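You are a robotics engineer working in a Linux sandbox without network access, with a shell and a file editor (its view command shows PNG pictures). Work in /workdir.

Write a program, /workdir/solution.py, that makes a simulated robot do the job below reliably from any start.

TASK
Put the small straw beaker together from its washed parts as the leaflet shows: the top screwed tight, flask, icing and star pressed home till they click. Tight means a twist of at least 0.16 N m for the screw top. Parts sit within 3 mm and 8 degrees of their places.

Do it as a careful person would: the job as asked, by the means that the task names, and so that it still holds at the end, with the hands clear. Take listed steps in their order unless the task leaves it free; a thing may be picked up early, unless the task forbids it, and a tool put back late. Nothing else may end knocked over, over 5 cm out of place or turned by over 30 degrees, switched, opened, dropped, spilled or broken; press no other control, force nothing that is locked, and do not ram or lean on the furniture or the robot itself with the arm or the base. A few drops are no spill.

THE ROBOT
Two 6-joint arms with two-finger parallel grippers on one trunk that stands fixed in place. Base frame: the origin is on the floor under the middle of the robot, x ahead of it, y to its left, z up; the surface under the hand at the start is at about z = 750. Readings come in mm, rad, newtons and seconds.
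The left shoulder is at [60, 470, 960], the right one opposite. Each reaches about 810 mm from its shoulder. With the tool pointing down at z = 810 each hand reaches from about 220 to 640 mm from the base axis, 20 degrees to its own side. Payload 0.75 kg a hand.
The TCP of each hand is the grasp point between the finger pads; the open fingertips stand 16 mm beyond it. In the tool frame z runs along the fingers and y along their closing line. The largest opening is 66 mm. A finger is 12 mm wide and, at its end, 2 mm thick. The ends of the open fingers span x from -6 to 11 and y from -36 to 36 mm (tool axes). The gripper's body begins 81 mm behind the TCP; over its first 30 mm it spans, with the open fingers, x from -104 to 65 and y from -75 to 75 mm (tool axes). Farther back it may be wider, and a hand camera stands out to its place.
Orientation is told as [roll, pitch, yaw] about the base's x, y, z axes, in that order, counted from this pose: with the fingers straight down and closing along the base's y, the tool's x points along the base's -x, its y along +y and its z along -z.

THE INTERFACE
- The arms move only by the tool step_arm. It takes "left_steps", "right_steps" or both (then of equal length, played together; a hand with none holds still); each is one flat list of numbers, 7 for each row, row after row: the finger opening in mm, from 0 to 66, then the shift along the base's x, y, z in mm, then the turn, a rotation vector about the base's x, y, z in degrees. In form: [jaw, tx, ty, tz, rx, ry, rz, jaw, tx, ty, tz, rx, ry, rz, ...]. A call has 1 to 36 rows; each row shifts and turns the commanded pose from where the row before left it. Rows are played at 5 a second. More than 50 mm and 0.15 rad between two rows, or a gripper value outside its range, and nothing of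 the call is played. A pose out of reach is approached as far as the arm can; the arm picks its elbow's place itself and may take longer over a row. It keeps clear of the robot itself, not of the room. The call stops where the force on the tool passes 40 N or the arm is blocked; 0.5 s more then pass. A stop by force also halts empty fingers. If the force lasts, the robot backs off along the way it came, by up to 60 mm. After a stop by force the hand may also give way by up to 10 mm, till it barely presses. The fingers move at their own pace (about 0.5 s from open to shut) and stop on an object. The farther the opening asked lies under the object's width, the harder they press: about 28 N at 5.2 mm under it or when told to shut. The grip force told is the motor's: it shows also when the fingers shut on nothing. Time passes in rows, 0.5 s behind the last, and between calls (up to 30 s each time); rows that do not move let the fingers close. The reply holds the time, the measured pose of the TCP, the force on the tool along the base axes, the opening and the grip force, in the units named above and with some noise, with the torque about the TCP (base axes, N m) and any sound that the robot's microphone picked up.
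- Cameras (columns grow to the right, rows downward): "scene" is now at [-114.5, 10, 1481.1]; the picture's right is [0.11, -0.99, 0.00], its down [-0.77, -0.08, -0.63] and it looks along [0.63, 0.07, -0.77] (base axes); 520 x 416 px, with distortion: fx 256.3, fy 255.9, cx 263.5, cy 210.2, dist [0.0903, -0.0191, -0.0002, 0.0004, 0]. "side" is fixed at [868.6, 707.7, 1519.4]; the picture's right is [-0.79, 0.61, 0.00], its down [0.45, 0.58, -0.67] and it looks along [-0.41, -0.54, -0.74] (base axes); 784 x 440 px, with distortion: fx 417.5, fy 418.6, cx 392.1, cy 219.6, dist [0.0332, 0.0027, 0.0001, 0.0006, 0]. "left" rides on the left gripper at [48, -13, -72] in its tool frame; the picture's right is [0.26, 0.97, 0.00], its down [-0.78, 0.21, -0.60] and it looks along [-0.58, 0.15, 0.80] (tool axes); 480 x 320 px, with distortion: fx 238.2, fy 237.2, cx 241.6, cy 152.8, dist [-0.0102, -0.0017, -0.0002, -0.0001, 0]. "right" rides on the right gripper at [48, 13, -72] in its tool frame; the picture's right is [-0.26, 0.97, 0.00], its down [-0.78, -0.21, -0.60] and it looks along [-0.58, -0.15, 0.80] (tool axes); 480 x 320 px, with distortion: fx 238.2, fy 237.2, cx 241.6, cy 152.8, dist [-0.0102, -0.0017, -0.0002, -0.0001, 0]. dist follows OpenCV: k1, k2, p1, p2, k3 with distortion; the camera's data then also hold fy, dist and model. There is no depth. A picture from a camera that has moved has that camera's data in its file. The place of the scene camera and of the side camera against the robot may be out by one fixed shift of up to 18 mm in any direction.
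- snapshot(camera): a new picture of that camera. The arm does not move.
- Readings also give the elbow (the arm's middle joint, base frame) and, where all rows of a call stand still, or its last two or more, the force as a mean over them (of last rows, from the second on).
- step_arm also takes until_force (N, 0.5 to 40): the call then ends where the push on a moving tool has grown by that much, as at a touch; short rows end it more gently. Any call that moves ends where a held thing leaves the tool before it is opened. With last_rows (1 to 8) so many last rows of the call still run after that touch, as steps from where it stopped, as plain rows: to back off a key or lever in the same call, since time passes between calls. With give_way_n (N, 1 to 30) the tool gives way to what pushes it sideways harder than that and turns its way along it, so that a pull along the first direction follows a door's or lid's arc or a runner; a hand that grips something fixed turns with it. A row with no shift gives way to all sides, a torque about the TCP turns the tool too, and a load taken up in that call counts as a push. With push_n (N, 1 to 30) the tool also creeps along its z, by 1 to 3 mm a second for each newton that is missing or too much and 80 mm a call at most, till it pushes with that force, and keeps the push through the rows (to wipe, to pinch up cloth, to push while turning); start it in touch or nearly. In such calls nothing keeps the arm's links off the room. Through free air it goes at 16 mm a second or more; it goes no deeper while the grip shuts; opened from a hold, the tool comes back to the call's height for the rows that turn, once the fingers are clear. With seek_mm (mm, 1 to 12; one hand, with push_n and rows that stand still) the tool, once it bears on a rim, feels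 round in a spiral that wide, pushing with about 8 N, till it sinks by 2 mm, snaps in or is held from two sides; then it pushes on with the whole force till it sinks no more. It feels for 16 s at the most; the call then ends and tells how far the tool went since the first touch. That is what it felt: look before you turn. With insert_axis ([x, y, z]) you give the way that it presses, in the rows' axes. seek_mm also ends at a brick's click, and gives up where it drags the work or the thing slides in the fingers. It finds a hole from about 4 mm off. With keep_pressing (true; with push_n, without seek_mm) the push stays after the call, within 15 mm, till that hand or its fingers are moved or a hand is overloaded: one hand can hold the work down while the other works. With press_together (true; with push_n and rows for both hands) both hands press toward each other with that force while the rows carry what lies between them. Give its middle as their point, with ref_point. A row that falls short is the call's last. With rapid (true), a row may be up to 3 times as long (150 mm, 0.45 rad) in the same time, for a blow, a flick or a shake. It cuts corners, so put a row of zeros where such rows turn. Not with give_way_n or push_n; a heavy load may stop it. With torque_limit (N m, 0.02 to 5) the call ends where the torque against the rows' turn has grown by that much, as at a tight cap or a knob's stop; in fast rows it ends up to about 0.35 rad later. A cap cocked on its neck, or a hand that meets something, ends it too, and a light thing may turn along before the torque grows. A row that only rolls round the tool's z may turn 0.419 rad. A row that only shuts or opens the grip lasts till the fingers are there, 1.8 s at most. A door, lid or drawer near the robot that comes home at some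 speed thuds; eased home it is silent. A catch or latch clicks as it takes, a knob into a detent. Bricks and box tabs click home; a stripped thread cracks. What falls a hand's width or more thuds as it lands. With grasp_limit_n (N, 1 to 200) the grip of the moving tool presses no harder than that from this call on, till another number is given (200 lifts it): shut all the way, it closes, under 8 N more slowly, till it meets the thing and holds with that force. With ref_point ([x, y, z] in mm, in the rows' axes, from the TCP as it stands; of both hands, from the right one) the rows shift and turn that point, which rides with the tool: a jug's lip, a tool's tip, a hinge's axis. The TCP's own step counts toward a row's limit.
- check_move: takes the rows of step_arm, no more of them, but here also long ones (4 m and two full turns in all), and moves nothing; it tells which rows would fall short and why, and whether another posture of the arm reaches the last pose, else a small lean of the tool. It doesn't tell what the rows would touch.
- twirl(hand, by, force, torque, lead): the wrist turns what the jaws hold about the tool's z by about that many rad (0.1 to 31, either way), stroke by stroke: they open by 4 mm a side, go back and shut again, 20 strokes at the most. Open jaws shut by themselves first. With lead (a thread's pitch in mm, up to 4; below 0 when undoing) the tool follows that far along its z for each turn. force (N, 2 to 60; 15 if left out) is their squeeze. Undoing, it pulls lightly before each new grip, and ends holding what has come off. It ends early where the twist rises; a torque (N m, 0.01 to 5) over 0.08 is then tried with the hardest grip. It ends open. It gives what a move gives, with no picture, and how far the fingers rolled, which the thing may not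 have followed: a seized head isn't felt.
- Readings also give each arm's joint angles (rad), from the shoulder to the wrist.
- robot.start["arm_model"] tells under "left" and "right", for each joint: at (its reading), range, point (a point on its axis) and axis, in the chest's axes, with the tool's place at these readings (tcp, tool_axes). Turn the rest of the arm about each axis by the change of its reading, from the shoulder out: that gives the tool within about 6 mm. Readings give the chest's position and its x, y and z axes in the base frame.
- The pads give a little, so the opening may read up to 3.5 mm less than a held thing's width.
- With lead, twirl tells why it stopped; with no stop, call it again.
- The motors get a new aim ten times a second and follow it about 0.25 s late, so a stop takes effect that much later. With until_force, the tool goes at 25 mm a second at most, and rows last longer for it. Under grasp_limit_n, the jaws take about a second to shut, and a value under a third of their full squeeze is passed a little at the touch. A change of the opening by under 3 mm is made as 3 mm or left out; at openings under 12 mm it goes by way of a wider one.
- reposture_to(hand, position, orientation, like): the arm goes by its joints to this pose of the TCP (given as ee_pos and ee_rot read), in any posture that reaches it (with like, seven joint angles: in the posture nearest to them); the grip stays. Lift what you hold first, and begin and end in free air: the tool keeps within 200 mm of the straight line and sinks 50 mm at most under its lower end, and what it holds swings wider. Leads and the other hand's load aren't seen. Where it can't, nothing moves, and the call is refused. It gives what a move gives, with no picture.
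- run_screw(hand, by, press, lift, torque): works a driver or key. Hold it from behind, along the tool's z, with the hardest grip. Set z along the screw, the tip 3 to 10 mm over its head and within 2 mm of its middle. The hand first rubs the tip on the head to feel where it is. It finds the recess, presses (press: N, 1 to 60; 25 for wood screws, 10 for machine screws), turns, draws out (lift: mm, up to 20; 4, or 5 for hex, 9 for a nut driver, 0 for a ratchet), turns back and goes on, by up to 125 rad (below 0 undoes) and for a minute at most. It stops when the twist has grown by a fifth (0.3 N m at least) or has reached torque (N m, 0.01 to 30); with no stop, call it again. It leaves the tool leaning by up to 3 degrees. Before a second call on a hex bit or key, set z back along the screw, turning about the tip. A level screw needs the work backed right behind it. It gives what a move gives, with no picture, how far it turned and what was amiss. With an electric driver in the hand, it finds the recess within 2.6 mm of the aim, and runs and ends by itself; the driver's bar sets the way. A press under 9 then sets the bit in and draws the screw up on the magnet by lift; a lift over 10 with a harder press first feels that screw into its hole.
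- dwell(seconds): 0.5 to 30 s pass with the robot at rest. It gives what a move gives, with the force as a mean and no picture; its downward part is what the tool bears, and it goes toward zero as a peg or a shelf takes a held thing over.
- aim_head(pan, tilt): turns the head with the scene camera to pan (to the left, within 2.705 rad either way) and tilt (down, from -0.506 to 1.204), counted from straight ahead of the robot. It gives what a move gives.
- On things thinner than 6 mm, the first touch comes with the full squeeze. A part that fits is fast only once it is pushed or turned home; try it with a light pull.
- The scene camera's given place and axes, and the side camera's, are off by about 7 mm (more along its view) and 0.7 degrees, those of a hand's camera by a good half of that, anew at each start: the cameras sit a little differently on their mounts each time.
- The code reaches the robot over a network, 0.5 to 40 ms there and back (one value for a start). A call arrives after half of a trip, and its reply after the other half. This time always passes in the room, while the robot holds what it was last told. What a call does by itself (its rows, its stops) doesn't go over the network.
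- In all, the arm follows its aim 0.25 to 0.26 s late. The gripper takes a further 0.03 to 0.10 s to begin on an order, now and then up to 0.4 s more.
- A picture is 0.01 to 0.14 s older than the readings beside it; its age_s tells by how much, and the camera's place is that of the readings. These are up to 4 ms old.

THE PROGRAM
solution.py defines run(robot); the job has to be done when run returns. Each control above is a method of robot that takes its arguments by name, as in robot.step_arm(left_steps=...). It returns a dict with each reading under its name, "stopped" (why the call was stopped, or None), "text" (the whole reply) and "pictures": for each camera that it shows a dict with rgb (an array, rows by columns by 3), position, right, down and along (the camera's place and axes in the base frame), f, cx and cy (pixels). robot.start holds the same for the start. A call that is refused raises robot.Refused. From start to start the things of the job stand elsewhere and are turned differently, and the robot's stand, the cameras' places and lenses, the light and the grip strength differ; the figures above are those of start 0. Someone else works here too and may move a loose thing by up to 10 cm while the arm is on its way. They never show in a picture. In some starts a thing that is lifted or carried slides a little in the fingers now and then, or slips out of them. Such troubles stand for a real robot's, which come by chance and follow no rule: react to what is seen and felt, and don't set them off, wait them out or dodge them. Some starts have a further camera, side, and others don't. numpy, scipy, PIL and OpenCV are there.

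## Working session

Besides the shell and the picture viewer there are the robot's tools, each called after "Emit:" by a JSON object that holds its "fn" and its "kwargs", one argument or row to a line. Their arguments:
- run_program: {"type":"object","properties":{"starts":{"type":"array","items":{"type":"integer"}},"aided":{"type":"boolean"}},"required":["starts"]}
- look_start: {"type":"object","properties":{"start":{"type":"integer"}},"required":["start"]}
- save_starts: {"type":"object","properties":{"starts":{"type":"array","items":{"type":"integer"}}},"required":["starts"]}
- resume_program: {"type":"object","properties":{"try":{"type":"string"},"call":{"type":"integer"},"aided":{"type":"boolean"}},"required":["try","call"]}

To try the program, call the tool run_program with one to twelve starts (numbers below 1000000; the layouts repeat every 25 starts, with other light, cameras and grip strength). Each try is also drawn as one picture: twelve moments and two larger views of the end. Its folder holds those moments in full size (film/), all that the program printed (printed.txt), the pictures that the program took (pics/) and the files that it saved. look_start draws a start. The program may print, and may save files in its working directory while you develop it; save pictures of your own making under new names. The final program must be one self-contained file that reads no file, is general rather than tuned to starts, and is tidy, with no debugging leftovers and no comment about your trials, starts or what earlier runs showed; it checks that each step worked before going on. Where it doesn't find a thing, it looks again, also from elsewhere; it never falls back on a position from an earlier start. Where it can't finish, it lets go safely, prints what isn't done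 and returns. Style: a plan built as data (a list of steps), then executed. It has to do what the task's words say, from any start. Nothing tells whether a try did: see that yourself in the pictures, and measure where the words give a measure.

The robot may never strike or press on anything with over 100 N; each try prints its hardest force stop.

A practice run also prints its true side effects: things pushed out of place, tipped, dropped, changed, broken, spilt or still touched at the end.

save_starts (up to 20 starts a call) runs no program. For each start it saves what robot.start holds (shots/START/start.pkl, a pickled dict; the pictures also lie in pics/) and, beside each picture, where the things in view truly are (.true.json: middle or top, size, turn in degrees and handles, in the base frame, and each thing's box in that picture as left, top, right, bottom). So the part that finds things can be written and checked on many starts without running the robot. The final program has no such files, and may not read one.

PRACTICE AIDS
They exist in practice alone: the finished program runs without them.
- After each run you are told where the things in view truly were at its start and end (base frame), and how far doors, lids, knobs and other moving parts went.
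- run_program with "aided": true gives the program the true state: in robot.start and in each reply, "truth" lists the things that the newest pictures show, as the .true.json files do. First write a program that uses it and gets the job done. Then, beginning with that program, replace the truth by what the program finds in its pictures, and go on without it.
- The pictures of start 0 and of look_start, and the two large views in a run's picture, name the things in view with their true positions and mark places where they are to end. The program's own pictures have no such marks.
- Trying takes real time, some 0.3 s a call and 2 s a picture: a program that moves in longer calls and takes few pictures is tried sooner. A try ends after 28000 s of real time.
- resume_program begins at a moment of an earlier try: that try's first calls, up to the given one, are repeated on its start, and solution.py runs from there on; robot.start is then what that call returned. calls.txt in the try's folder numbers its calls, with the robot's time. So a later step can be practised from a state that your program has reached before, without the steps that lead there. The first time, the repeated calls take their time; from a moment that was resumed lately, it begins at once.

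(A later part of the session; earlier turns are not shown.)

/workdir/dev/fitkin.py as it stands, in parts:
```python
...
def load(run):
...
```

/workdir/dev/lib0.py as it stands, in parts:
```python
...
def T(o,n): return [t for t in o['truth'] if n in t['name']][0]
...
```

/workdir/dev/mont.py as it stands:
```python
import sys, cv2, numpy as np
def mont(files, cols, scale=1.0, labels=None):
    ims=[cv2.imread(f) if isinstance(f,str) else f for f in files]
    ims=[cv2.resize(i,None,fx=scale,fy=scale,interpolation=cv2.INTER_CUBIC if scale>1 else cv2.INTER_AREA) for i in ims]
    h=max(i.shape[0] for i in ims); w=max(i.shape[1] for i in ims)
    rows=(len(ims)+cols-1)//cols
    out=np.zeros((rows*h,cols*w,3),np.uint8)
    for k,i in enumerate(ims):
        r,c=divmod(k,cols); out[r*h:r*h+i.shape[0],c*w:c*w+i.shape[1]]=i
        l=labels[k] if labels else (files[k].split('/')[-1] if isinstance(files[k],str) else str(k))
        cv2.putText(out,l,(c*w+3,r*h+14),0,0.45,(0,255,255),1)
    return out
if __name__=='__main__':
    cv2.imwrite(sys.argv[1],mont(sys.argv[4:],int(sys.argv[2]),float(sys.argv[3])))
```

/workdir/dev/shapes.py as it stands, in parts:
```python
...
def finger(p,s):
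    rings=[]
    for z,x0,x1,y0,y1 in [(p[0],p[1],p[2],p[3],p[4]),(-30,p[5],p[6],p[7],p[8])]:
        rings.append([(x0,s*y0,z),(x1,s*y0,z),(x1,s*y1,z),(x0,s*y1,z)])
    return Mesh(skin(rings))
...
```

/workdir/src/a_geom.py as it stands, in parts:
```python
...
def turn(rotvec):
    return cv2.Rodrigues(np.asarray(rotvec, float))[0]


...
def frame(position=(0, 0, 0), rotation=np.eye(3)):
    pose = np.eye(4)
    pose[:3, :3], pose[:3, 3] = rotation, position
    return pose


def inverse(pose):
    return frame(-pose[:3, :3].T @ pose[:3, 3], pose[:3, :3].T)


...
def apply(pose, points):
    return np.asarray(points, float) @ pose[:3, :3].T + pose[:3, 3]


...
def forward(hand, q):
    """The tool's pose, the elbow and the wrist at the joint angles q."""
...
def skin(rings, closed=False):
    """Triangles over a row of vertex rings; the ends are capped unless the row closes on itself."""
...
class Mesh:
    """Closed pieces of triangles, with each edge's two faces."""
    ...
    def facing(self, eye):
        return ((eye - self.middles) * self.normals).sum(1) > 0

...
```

View /workdir/view/a.png

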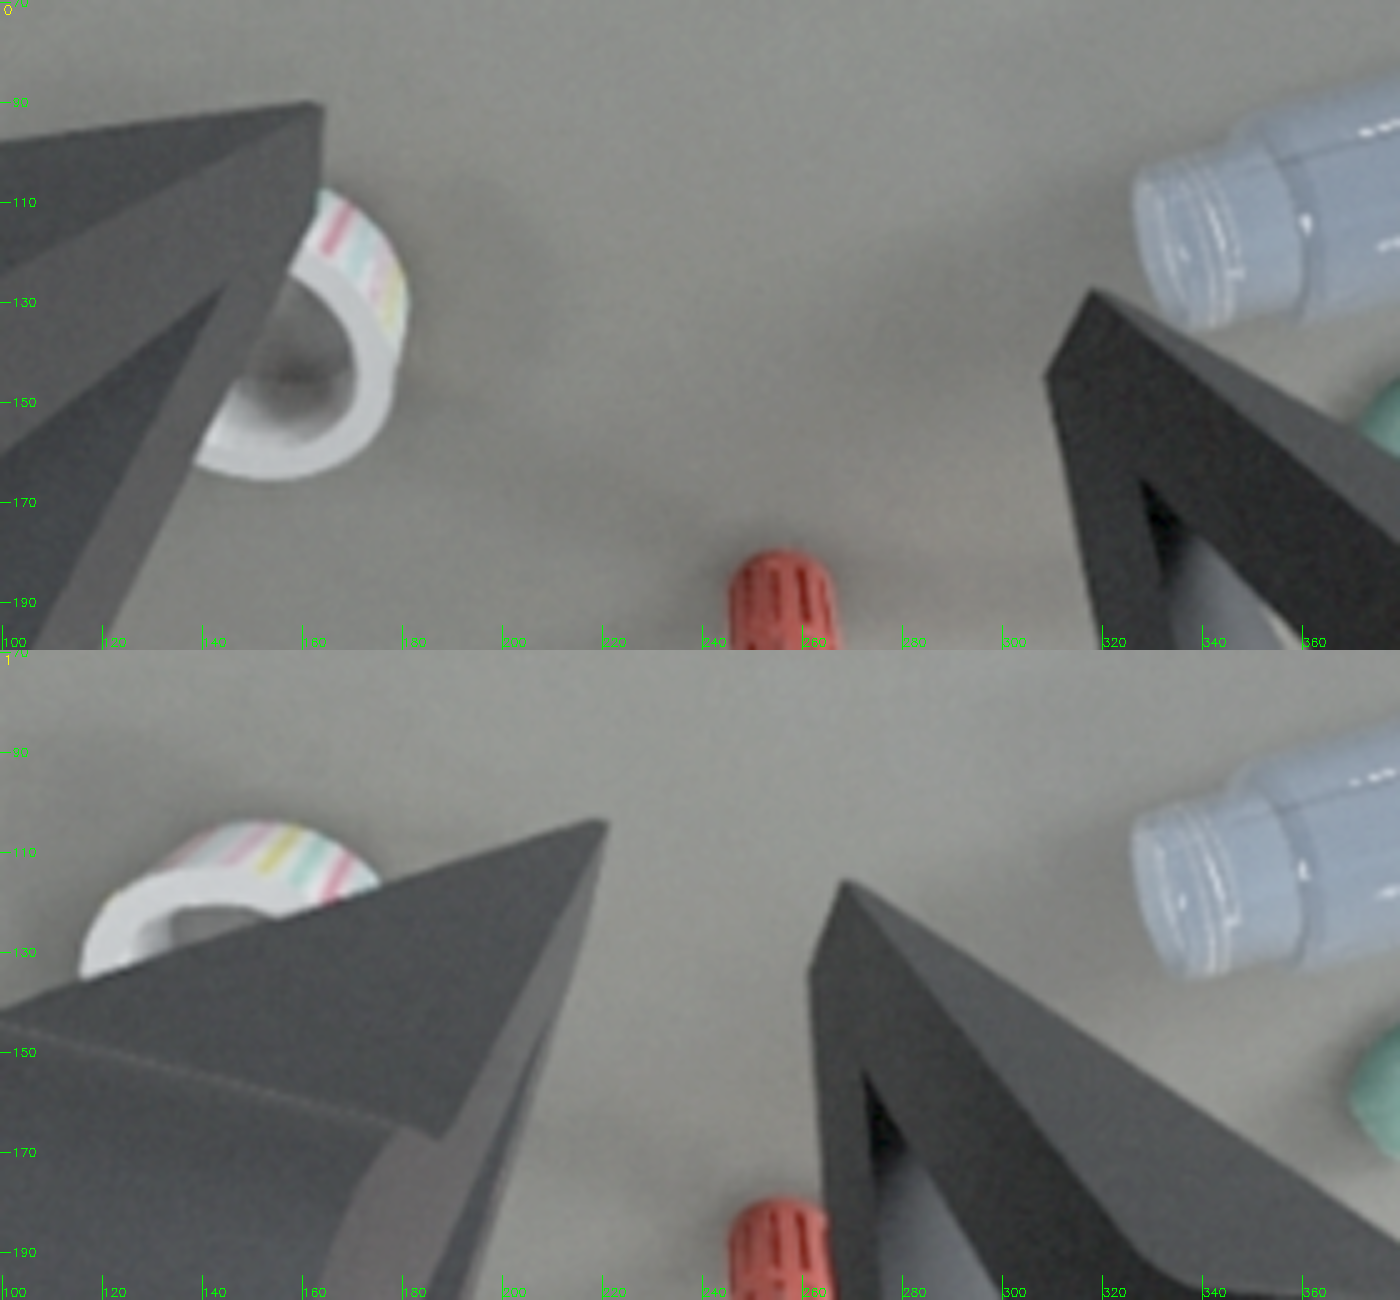

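```bash
cd /workdir; cat > dev/tri.py <<'E'
from lib0 import *
from scipy.optimize import least_squares
np.set_printoptions(precision=2,suppress=True)
U,_,V=np.linalg.svd(np.array([[.2555,.9668,0],[-.776,.205,-.5965],[-.5766,.1525,.8027]]).T); C=U@V; c=np.array([47.9,-13,-72.7])
def pr(P): v=C.T@(P-c); return v[:2]/v[2]*[238.2,237.2]+[241.6,152.8]
for name,obs in (('front',[(-1,66,164.5,91),(-1,20,221.5,104),(1,66,318,127),(1,20,268.5,115.5)]),('back',[(-1,66,163.5,111),(1,66,308.5,144.5),(1,20,261.3,133.5)])):
    s=least_squares(lambda x:np.concatenate([pr(np.array([x[0],x[1]+sg*(w/2+x[3]),x[2]]))-(u,v) for sg,w,u,v in obs]),[0,0,16,0]); print(name,s.x,s.fun)
E
python3 dev/tri.py
```

```text
front [ 4.75 -0.01 18.17  0.21] [ 0.2  -0.45 -0.14  0.16  0.02  0.37 -0.09 -0.04]
back [-4.83 -0.03 18.47  0.14] [-0.06  0.28  0.07 -0.29  0.   -0.01]
```

```bash
cd /workdir; cat > src/c_vision.py <<'E'


# ---------------------------------------------------------------- fitting models to pictures


class Unknown:
    """Numbers to be estimated, with the spread that is expected of them around zero."""

    def __init__(self, spread):
        self.spread = np.array(spread, float)
        self.x = np.zeros(len(spread))


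@dataclass
class Posture:
    """An arm as its motors tell it."""
    pose: np.ndarray
    joints: np.ndarray
    width: float


class Calibration(Unknown):
    """How an arm and its camera differ from their readings: base pose, joint zeros, camera mount."""

    def __init__(self, hand):
        super().__init__([6, 6, 3, DEG, DEG, 1.5 * DEG, DEG, DEG, 2 * DEG, 2 * DEG, 2 * DEG,
                          3, 3, 3, 0.6 * DEG, 0.6 * DEG, 0.6 * DEG])
        self.hand = hand
        self.told_mount = None

    def correction(self, joints):
        rotation, shoulder = turn(self.x[3:6]), SHOULDER[self.hand]
        base = frame(shoulder + self.x[:3] - rotation @ shoulder, rotation)
        true = forward(self.hand, joints + np.r_[0, self.x[6:11]])[0]
        return base @ true @ inverse(forward(self.hand, joints)[0])

    def tool(self, posture):
        return self.correction(posture.joints) @ posture.pose

    def mount(self):
        return self.told_mount @ frame(self.x[11:14], turn(self.x[14:17]))


class Body(Unknown):
    """A rigid thing on the table or in a hand; x shifts it and turns it about a pivot."""

    def __init__(self, part, home, spread, hand=None, pivot=None):
        super().__init__(spread)
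        self.part, self.home, self.hand = part, home, hand
        self.pivot = apply(home, part.mesh.centre) if pivot is None else np.array(pivot, float)

    @property
    def pose(self):
        rotation = turn(self.x[3:])
        return frame(self.pivot + self.x[:3] - rotation @ self.pivot, rotation) @ self.home

    @property
    def centre(self):
        return apply(self.pose, self.part.mesh.centre)

    def pose_in(self, view):
        return view.tool(self.hand) @ self.pose if self.hand else self.pose


class Finger:
    """A finger, placed by the opening that is read with each picture."""

    def __init__(self, hand, side):
        self.part, self.hand, self.side = FINGERS[side], hand, side

    def pose_in(self, view):
        return view.tool(self.hand) @ frame(self.side * view.postures[self.hand].width / 2 * Y)


class View(Unknown):
    """A hand camera's picture; x is the small error of the pose that it was taken from."""

    def __init__(self, hand, picture, postures, calibrations):
        super().__init__([0.25, 0.25, 0.25, 0.05 * DEG, 0.05 * DEG, 0.05 * DEG])
        self.hand, self.postures, self.calibrations = hand, postures, calibrations
        axes = np.column_stack([picture["right"], picture["down"], picture["along"]])
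        self.told = frame(picture["position"], Rotation.from_matrix(axes).as_matrix())
        self.focal = np.array([picture["f"], picture.get("fy", picture["f"])])
        self.middle = np.array([picture["cx"], picture["cy"]])
        self.radial = picture.get("dist", (0, 0))[:2]
        self.height, self.width = picture["rgb"].shape[:2]
        self.fingers = [Finger(hand, side) for side in FINGERS]
        self.rgb = balanced(picture["rgb"])

    def tool(self, hand):
        calibration, posture = self.calibrations[hand], self.postures[hand]
        if hand != self.hand:
            return calibration.tool(posture)
        told = self.told @ frame(self.x[:3], turn(self.x[3:])) @ inverse(calibration.told_mount)
        return calibration.correction(posture.joints) @ told

    def camera(self):
        return self.tool(self.hand) @ self.calibrations[self.hand].mount()

    def sees(self, body):
        """The body's pose in the camera's frame."""
        return inverse(self.camera()) @ body.pose_in(self)

    def project(self, points):
        flat = points[..., :2] / np.maximum(points[..., 2:], 1.0)
        square = np.minimum((flat ** 2).sum(-1, keepdims=True), 2.0)
        return flat * (1 + square * (self.radial[0] + square * self.radial[1])) * self.focal + self.middle

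    def inside(self, pixels, margin=0):
        return np.all((pixels >= margin) & (pixels <= [self.width - 1 - margin, self.height - 1 - margin]), -1)

    def triangles(self, body):
        """The body's faces that are turned to the camera, in the camera's frame."""
        pose, mesh = self.sees(body), body.part.mesh
        corners = apply(pose, mesh.vertices)[mesh.faces[mesh.facing(inverse(pose)[:3, 3])]]
        return corners[corners[:, :, 2].min(1) > 3]

    def mask(self, *bodies):
        mask = np.zeros((self.height, self.width), np.uint8)
        for body in bodies:
            for corners in np.clip(self.project(self.triangles(body)) * 8, -1e5, 1e5).round().astype(np.int32):
                cv2.fillConvexPoly(mask, corners, 1, shift=3)
        return mask


def balanced(rgb):
    """The picture with its commonest colour, the table's, made neutral."""
    rgb = rgb.astype(np.float32)
    pixels = rgb[::4, ::4].reshape(-1, 3)
    light = pixels.mean(1)
    pixels = pixels[(light >= np.percentile(light, 45)) & (light < 245)]
    if len(pixels) == 0:
        return rgb
    level = np.median(pixels.mean(1))
    cast = np.median(pixels / (pixels.mean(1, keepdims=True) + 1e-3), axis=0)
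    return (rgb / np.maximum(cast, 0.3) * (120 / max(level, 20))).astype(np.float32)


def chroma(rgb):
    red, green, blue = np.moveaxis(rgb, -1, 0)
    light = (red + green + blue) / 3 + 15
    return (red - (green + blue) / 2) / light + 0.866j * (green - blue) / light


def likeness(rgb, part):
    """From 0 to 1: how much these colours are the part's."""
    ratio = chroma(rgb) / part.colour
    strength = np.clip((np.abs(ratio) - 0.25) / 0.35, 0, 1)
    return strength * np.exp(-(np.angle(ratio) / part.hue_spread) ** 4)


def covered(points, triangles, slack):
    """Which points, in the camera's frame, lie behind one of the triangles."""
    if len(points) == 0:
        return np.zeros(0, bool)
    rays = points / points[:, 2:]
    flat = triangles[:, :, :2] / triangles[:, :, 2:]
    near = np.all((flat.max(1) >= rays[:, :2].min(0)) & (flat.min(1) <= rays[:, :2].max(0)), 1)
    triangles = triangles[near & (np.abs(np.linalg.det(triangles)) > 1e-3)]
    shares = np.linalg.inv(triangles).astype(np.float32)
    a, b, c = (rays.astype(np.float32) @ shares[:, :, k].T for k in range(3))
    return ((a >= 0) & (b >= 0) & (c >= 0) & ((a + b + c) * (points[:, 2:] - slack) > 1)).any(1)


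def outline(view, body, others):
    """Visible points of the body's edges, their normals in the picture, and which bound its shape."""
    pose, mesh = view.sees(body), body.part.mesh
    front = mesh.facing(inverse(pose)[:3, 3])[mesh.sides]
    ends = apply(pose, mesh.vertices)[mesh.edges]
    rim = front[:, 0] != front[:, 1]
    chosen = np.flatnonzero((rim | (mesh.sharp & front.all(1))) & (ends[:, :, 2].min(1) > 3))
    lengths = np.linalg.norm(np.diff(view.project(ends[chosen]), axis=1)[:, 0], axis=1)
    total = np.cumsum(np.minimum(lengths, 600))
    marks = np.arange(1.5, total[-1] if len(total) else 0, 3.0)
    slot = np.searchsorted(total, marks)
    share = ((total[slot] - marks) / np.minimum(lengths[slot], 600))[:, None]
    edge = chosen[slot]
    points = ends[edge, 0] * share + ends[edge, 1] * (1 - share)
    planes = np.cross(ends[edge, 0], ends[edge, 1])
    planes *= -np.sign((planes * apply(pose, mesh.middles[mesh.sides[edge, 0]])).sum(1))[:, None]
    normals = planes[:, :2] / (np.linalg.norm(planes[:, :2], axis=1, keepdims=True) + 1e-9)
    keep = view.inside(view.project(points), 4) & body.part.trusted(apply(inverse(pose), points))
    points, normals, edge, share = points[keep], normals[keep], edge[keep], share[keep]
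    step = np.c_[normals / view.focal, np.zeros(len(points))] * points[:, 2:]
    own = view.triangles(body)
    keep = ~covered(points + 0.05 * step, own, 0.6)
    others = [view.triangles(other) for other in others if other is not body and not other.part.clear]
    for side in (-2.5, 2.5) if others else ():
        keep &= ~covered(points + side * step, np.vstack(others), -1.5)
    outer = rim[edge] & ~covered(points + 1.5 * step, own, -1e4)
    return apply(inverse(pose), points[keep]), normals[keep], outer[keep]


@dataclass
class Match:
    """Points of a body's edges and the lines in a picture that they were found on."""
    view: View
    body: Body
    points: np.ndarray
    normals: np.ndarray
    found: np.ndarray
    weights: np.ndarray
    outer: np.ndarray

    def misses(self):
        pixels = self.view.project(apply(self.view.sees(self.body), self.points))
        return ((pixels - self.found) * self.normals).sum(1)

    def agreed(self):
        """Which of the points that bound the body's shape were found where they belong."""
        return ((np.abs(self.misses()) < 1.0) & (self.weights > 0.25))[self.outer]


def match(view, body, others, reach):
    """Looks for each edge point along its normal, up to reach pixels off."""
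    part = body.part
    points, normals, outer = outline(view, body, [*others, *view.fingers])
    if reach > 3 and not part.clear:
        points, normals, outer = points[outer], normals[outer], outer[outer]
    pixels = view.project(apply(view.sees(body), points))
    if len(points) == 0:
        return Match(view, body, points, normals, pixels, np.zeros(0), outer)
    offsets = np.arange(-reach - 3, reach + 3.1, 0.5)
    lines = pixels[:, None] + offsets[:, None] * normals[:, None]
    along = (normals[:, ::-1] * [-1, 1])[:, None]
    colours = sum(cv2.remap(view.rgb, (lines + k * along).astype(np.float32), None, cv2.INTER_CUBIC,
                            borderMode=cv2.BORDER_REPLICATE) for k in (-1, 0, 1)) / 3
    within, beyond = colours[:, 3:-9], colours[:, 9:-3]
    slope = colours[:, 7:-5] - colours[:, 5:-7]
    change = beyond - within
    change -= 0.6 * change.mean(-1, keepdims=True)
    contrast = np.linalg.norm(change, axis=-1)
    steepness = np.maximum((slope * change).sum(-1) / (contrast + 1e-6), 0)
    if part.colour is None:
        fitting = np.where(part.stands_out(within, beyond), 1.0, 0.1)
    else:
        fitting = likeness(colours[:, 2:-10], part) * (1 - 0.6 * likeness(colours[:, 10:-2], part))
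    fitting = np.where(outer[:, None], fitting, 0.4)
    offsets = offsets[6:-6]
    peak = np.zeros(steepness.shape, bool)
    peak[:, 1:-1] = (steepness[:, 1:-1] >= steepness[:, :-2]) & (steepness[:, 1:-1] > steepness[:, 2:])
    quality = peak * fitting * steepness / (steepness + 6)
    best = np.clip(np.argmax(quality * np.exp(-0.5 * (offsets / reach) ** 2), 1), 1, len(offsets) - 2)
    rows = np.arange(len(points))
    before, top, after = (steepness[rows, best + k] for k in (-1, 0, 1))
    offset = offsets[best] + 0.25 * np.clip((after - before) / (2 * top - before - after + 1e-6), -1, 1)
    weights = np.where(top > 2.5, quality[rows, best], 0)
    return Match(view, body, points, normals, pixels + offset[:, None] * normals, weights, outer)


def adjust(matches, unknowns, tolerance=0.7, rounds=3):
    """Robust least squares of the unknowns on the matched edges; gives their covariance."""
    sizes = np.cumsum([0] + [len(unknown.x) for unknown in unknowns])
    columns = {id(unknown): np.arange(a, b) for unknown, a, b in zip(unknowns, sizes, sizes[1:])}
    prior = np.concatenate([unknown.spread for unknown in unknowns]) ** -2.0
    matches = [m for m in matches if len(m.points)]
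    links = [sensitivity(m, [u for u in unknowns if bears_on(u, m)]) for m in matches]
    for _ in range(rounds):
        normal = np.diag(prior)
        gradient = prior * np.concatenate([unknown.x for unknown in unknowns])
        for m, (used, link) in zip(matches, links):
            if not used:
                continue
            seen = apply(m.view.sees(m.body), m.points)
            pull = m.normals * m.view.focal / seen[:, 2:]
            pull = np.c_[pull, -(pull * seen[:, :2]).sum(1) / seen[:, 2]]
            jacobian = np.c_[pull, np.cross(seen, pull)] @ link
            misses = ((m.view.project(seen) - m.found) * m.normals).sum(1)
            weights = m.weights / (1 + (misses / tolerance) ** 2) ** 2 / max(tolerance, 0.8) ** 2
            index = np.concatenate([columns[id(unknown)] for unknown in used])
            normal[np.ix_(index, index)] += jacobian.T @ (jacobian * weights[:, None])
            gradient[index] += jacobian.T @ (misses * weights)
        step = np.linalg.solve(normal, -gradient)
        for unknown in unknowns:
            unknown.x += step[columns[id(unknown)]]
    return np.linalg.inv(normal)


def bears_on(unknown, m):
    if isinstance(unknown, Calibration):
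        return unknown.hand in (m.view.hand, m.body.hand)
    return unknown is m.view or unknown is m.body


def sensitivity(m, unknowns, step=1e-5):
    """How the body moves in the camera's frame with each of the unknown numbers."""
    back, twists = inverse(m.view.sees(m.body)), []
    for unknown in unknowns:
        for k in range(len(unknown.x)):
            unknown.x[k] += step
            moved = m.view.sees(m.body) @ back / step
            unknown.x[k] -= step
            twists.append([*moved[:3, 3], moved[2, 1], moved[0, 2], moved[1, 0]])
    return unknowns, np.array(twists).T
E
cat > src/b_parts.py <<'E'

@dataclass
class Part:
    name: str
    mesh: Mesh
    colour: complex = None
    hue_spread: float = 0.35
    clear: bool = False
    stands_out: callable = None
    trusted: callable = lambda points: np.ones(len(points), bool)

def tint(r,g,b):
    light=(r+g+b)/3+15
    return (r-(g+b)/2)/light+0.866j*(g-b)/light
def brighter(within, beyond): return within.sum(-1) > beyond.sum(-1)
def darker(within, beyond): return within.sum(-1) < beyond.sum(-1)
def bluer(within, beyond): return (within - beyond) @ [-0.5, 0, 1] > 0
COL=dict(band=tint(170,150,25),collar=tint(215,115,160),star=tint(215,115,160),sieve=tint(190,45,40),seal=tint(45,100,185),top=tint(135,75,42),straw=tint(180,100,22),loop=tint(135,90,190),icing=tint(110,190,175))
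def finger_mesh(side):
    sections = [(16, -4.8, 4.8, 0, 1.5), (-30, -22, 22, 0, 19), (-42, -29, 29, 0, 24), (-56, -29, 29, 0, 24)]
    return Mesh(skin([[(a, side * c, z), (b, side * c, z), (b, side * d, z), (a, side * d, z)] for z, a, b, c, d in sections]))
FINGERS={s:Part('finger',finger_mesh(s),stands_out=darker,trusted=lambda p:p[:,2]>-20) for s in (-1,1)}
E
cat > dev/core.py <<'E'
import os,glob
os.environ.setdefault('OMP_NUM_THREADS','1'); os.environ.setdefault('OPENBLAS_NUM_THREADS','1')
for _f in sorted(glob.glob('/workdir/src/*.py')): exec(compile(open(_f).read(),_f,'exec'))
import pickle
np.set_printoptions(precision=2,suppress=True,linewidth=170)
def posture_of(o,h): return Posture(frame(o[h+'_ee_pos'],Rotation.from_euler('xyz',o[h+'_ee_rot']).as_matrix()@TOOL_DOWN),np.delete(o[h+'_joint angles'],2),o[h+'_width'])
def views_of(L,cals,first=None):
    V=[];prev=first
    for tag,o in L:
        if 'left_ee_pos' in o: prev=o
        for h,P in o['pictures'].items():
            if h in HANDS:
                v=View(h,P,{k:posture_of(prev,k) for k in HANDS},cals); v.tag=tag; v.raw=P['rgb']; v.truth=o.get('truth'); V.append(v)
    for h in HANDS:
        G=[inverse(v.postures[h].pose)@v.told for v in V if v.hand==h]
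        if G: cals[h].told_mount=frame(np.mean(G,0)[:3,3],Rotation.from_matrix(np.mean(G,0)[:3,:3]).as_matrix())
    return V
def draw(view,matches,s=3,crop=None,gamma=.75):
    im=cv2.resize((255*np.clip(view.rgb/255,0,1)**gamma).astype(np.uint8)[:,:,::-1],None,fx=s,fy=s,interpolation=cv2.INTER_CUBIC)
    for m in matches:
        if m.view is not view or not len(m.points): continue
        px=view.project(apply(view.sees(m.body),m.points)); r=m.misses()
        for p,f,w,e,o in zip(px,m.found,m.weights,r,m.outer):
            c=((0,255,0) if o else (255,255,0)) if abs(e)<1 and w>.15 else (0,0,255)
            cv2.circle(im,tuple(((p+.5)*s*8-4).astype(int)),8,c,-1,cv2.LINE_AA,3)
    if crop is not None:
        x,y,w,h=crop; x=int(np.clip(x-w/2,0,view.width-w)); y=int(np.clip(y-h/2,0,view.height-h)); im=im[y*s:(y+h)*s,x*s:(x+w)*s]
    return im
E
cat > dev/fing.py <<'E'
from core import *
from mont import mont
from scipy.optimize import least_squares
import shapes
# finger shape + per-start mounts
sets=[]
cals={h:Calibration(h) for h in HANDS}
V=[v for v in views_of(pickle.load(open('runs/007_start0/log.pkl','rb')),cals) if v.tag.startswith('self') and v.postures[v.hand].width>10]
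for s in range(25):
    c={h:Calibration(h) for h in HANDS}; d=pickle.load(open(f'shots/{s}/start.pkl','rb')); V+=views_of([(str(s),d)],c)
for v in V: v.calibrations[v.hand].spread[:11]=1e-6
def setf(p):
    for s in (-1,1): FINGERS[s].mesh=shapes.finger(p,s)
p=np.array([18.3,-4.8,4.8,0.15,1.5,-22,22,0.5,19.]); setf(p)
def rematch(R): return [match(v,f,[],R) for v in V for f in v.fingers]
def bary(m):
    mesh=m.body.part.mesh; a=mesh.vertices[mesh.edges[:,0]]; d=mesh.vertices[mesh.edges[:,1]]-a
    t=np.clip(((m.points[:,None]-a)*d).sum(2)/(d*d).sum(1),0,1); k=np.linalg.norm(a+t[:,:,None]*d-m.points[:,None],axis=2).argmin(1)
    return mesh.edges[k],t[np.arange(len(k)),k][:,None]
for R in (12,12,8,6,4,3,3,2):
    M=rematch(R); B=[bary(m) for m in M]
    C=list({id(v.calibrations[v.hand]):v.calibrations[v.hand] for v in V}.values())
    def res(p):
        setf(p); r=[]
        for m,(e,t) in zip(M,B):
            W=m.body.part.mesh.vertices; m.points=W[e[:,0]]*(1-t)+W[e[:,1]]*t; r.append(m.misses()*np.sqrt(m.weights))
        return np.concatenate(r)
    for it in range(3):
        p0=p.copy(); p=least_squares(lambda p:np.r_[res(p),(p-p0)*.5],p,loss='cauchy',f_scale=R/4,max_nfev=5).x; res(p)
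        for c in C: adjust([m for m in M if m.view.calibrations[m.view.hand] is c],[c],R/3)
    print(R,p,np.median(np.abs(res(p))))
for h in HANDS:
    A=np.array([np.r_[c.mount()[:3,3],np.degrees(c.x[14:]),c.told_mount[:3,3]] for c in C if c.hand==h]); print(A[:5],A.mean(0),A.std(0))
cv2.imwrite('view/a.png',mont([draw(V[i],M,2) for i in (0,2,3,7)],2))
E
time python3 dev/fing.py
```

```text
12 [ 16.95  -2.21   7.81  -1.09   0.47 -19.96  19.05   2.99  20.55] 0.7074898107982155
12 [ 18.24  -2.12   7.59  -0.94   0.91 -18.96  17.7    3.58  20.75] 0.19466173311255697
8 [ 18.72  -2.43   7.36  -0.66   1.19 -19.33  17.36   3.89  21.61] 0.12478312393419967
6 [ 19.07  -2.66   7.18  -0.44   1.39 -19.71  17.23   4.14  21.94] 0.10104983949890019
4 [ 19.36  -2.84   7.04  -0.29   1.52 -19.96  17.15   4.29  22.15] 0.0868106970171433
3 [ 19.57  -2.98   7.07  -0.17   1.27 -20.19  16.84   4.41  23.03] 0.10403478689631315
3 [ 19.71  -3.07   7.04  -0.1    1.28 -20.39  16.74   4.52  23.28] 0.10370157066069272
2 [ 19.82  -3.1    6.93  -0.05   1.52 -20.59  16.71   4.62  23.34] 0.09127281365519899
[[ 49.09 -13.3  -70.82   0.34   0.27   0.45  47.66 -12.66 -72.59]
 [ 49.23 -13.65 -70.88   0.17   0.43   0.42  47.98 -13.15 -72.74]
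 [ 47.54 -12.41 -72.42   0.11  -0.01   0.29  48.02 -13.15 -72.91]
 [ 47.03 -13.91 -67.61   0.34   0.02  -0.42  48.19 -13.36 -72.57]
 [ 46.13 -13.78 -67.65  -0.07   0.23   0.09  47.93 -13.3  -72.87]] [ 46.69 -13.01 -71.02   0.16   0.04   0.11  48.33 -13.01 -72.84] [2.38 2.07 2.99 0.22 0.51 0.43 0.41 0.44 0.25]
[[ 45.25  14.47 -68.54  -0.03   0.75   0.4   46.99  12.71 -72.23]
 [ 45.31  14.74 -68.59  -0.09   0.58   0.41  47.1   13.42 -72.43]
 [ 47.33  14.24 -68.13   0.1   -0.1    0.01  47.3   12.23 -72.57]
 [ 46.99  10.9  -67.59   0.11  -0.15   0.37  47.12  12.25 -72.29]
 [ 44.4   10.61 -72.35   0.17   0.26   0.01  46.67  12.81 -72.28]] [ 46.57  12.98 -70.05   0.09   0.09   0.23  47.89  12.53 -72.33] [2.09 1.84 2.76 0.23 0.41 0.44 0.94 0.76 0.18]
real	1m7.301s
user	1m6.848s
sys	0m0.300s
```

View /workdir/view/a.png

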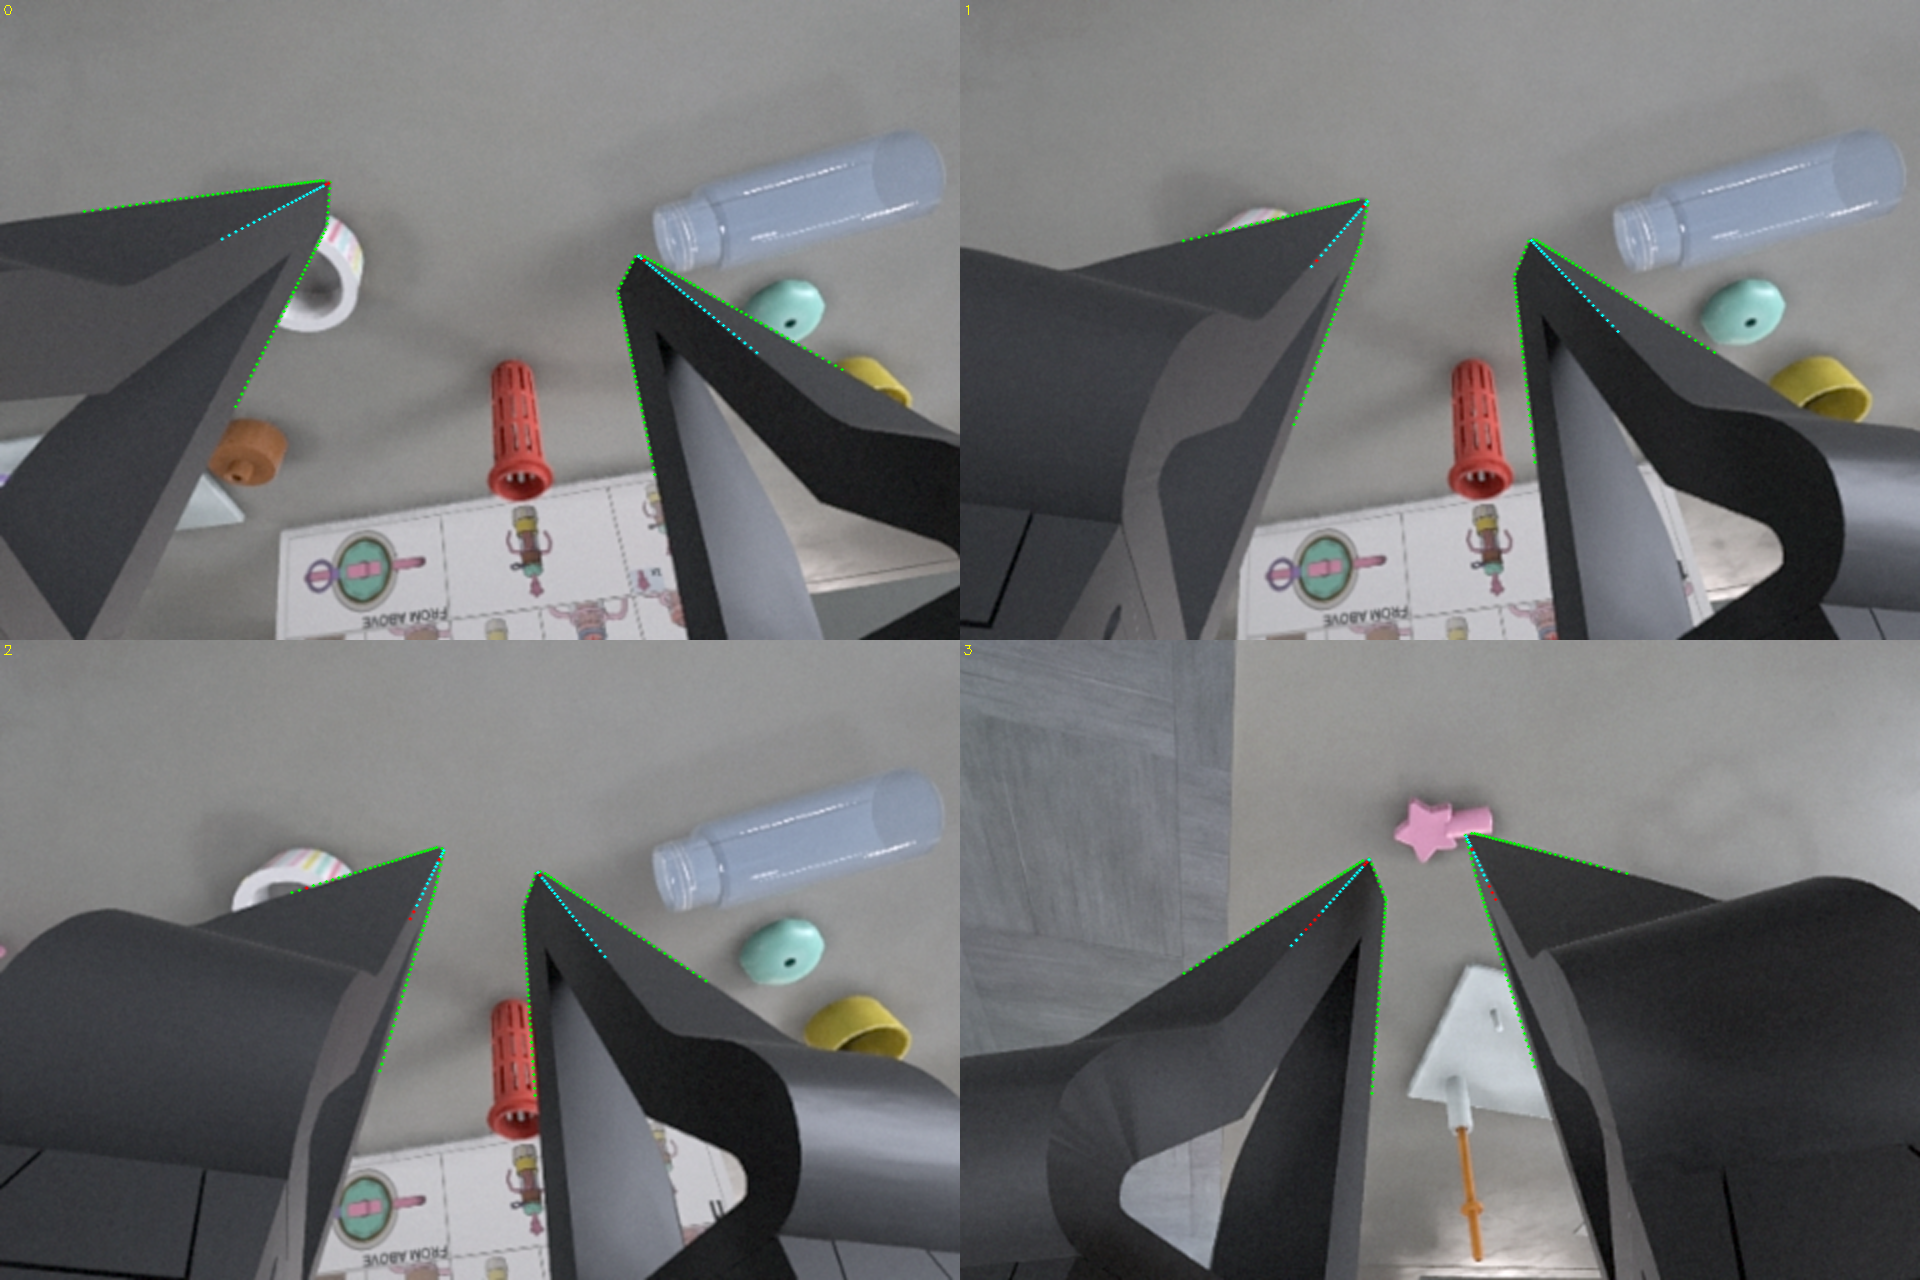

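```bash
cd /workdir; ls; ls runs dev src view | head -120; wc -l src/*.py dev/*.py solution.py
```

```text
dev
pics
runs
shots
solution.py
src
start0
view
dev:
c1.py
core.py
ct1.py
fing.py
fitkin.py
fk2.py
fk3.py
fk4.py
kin0.py
lib0.py
mont.py
shapes.py
tri.py
zoom.py

runs:
003_start1
004_start3
005_start0
006_start0
006_start18
006_start25
007_start0

src:
a_geom.py
b_parts.py
c_vision.py

view:
a.png
b.png
  190 src/a_geom.py
   22 src/b_parts.py
  294 src/c_vision.py
   17 dev/c1.py
   28 dev/core.py
   14 dev/ct1.py
   34 dev/fing.py
   26 dev/fitkin.py
   41 dev/fk2.py
   27 dev/fk3.py
   33 dev/fk4.py
   11 dev/kin0.py
   77 dev/lib0.py
   14 dev/mont.py
   31 dev/shapes.py
    7 dev/tri.py
   12 dev/zoom.py
   94 solution.py
  972 total
```

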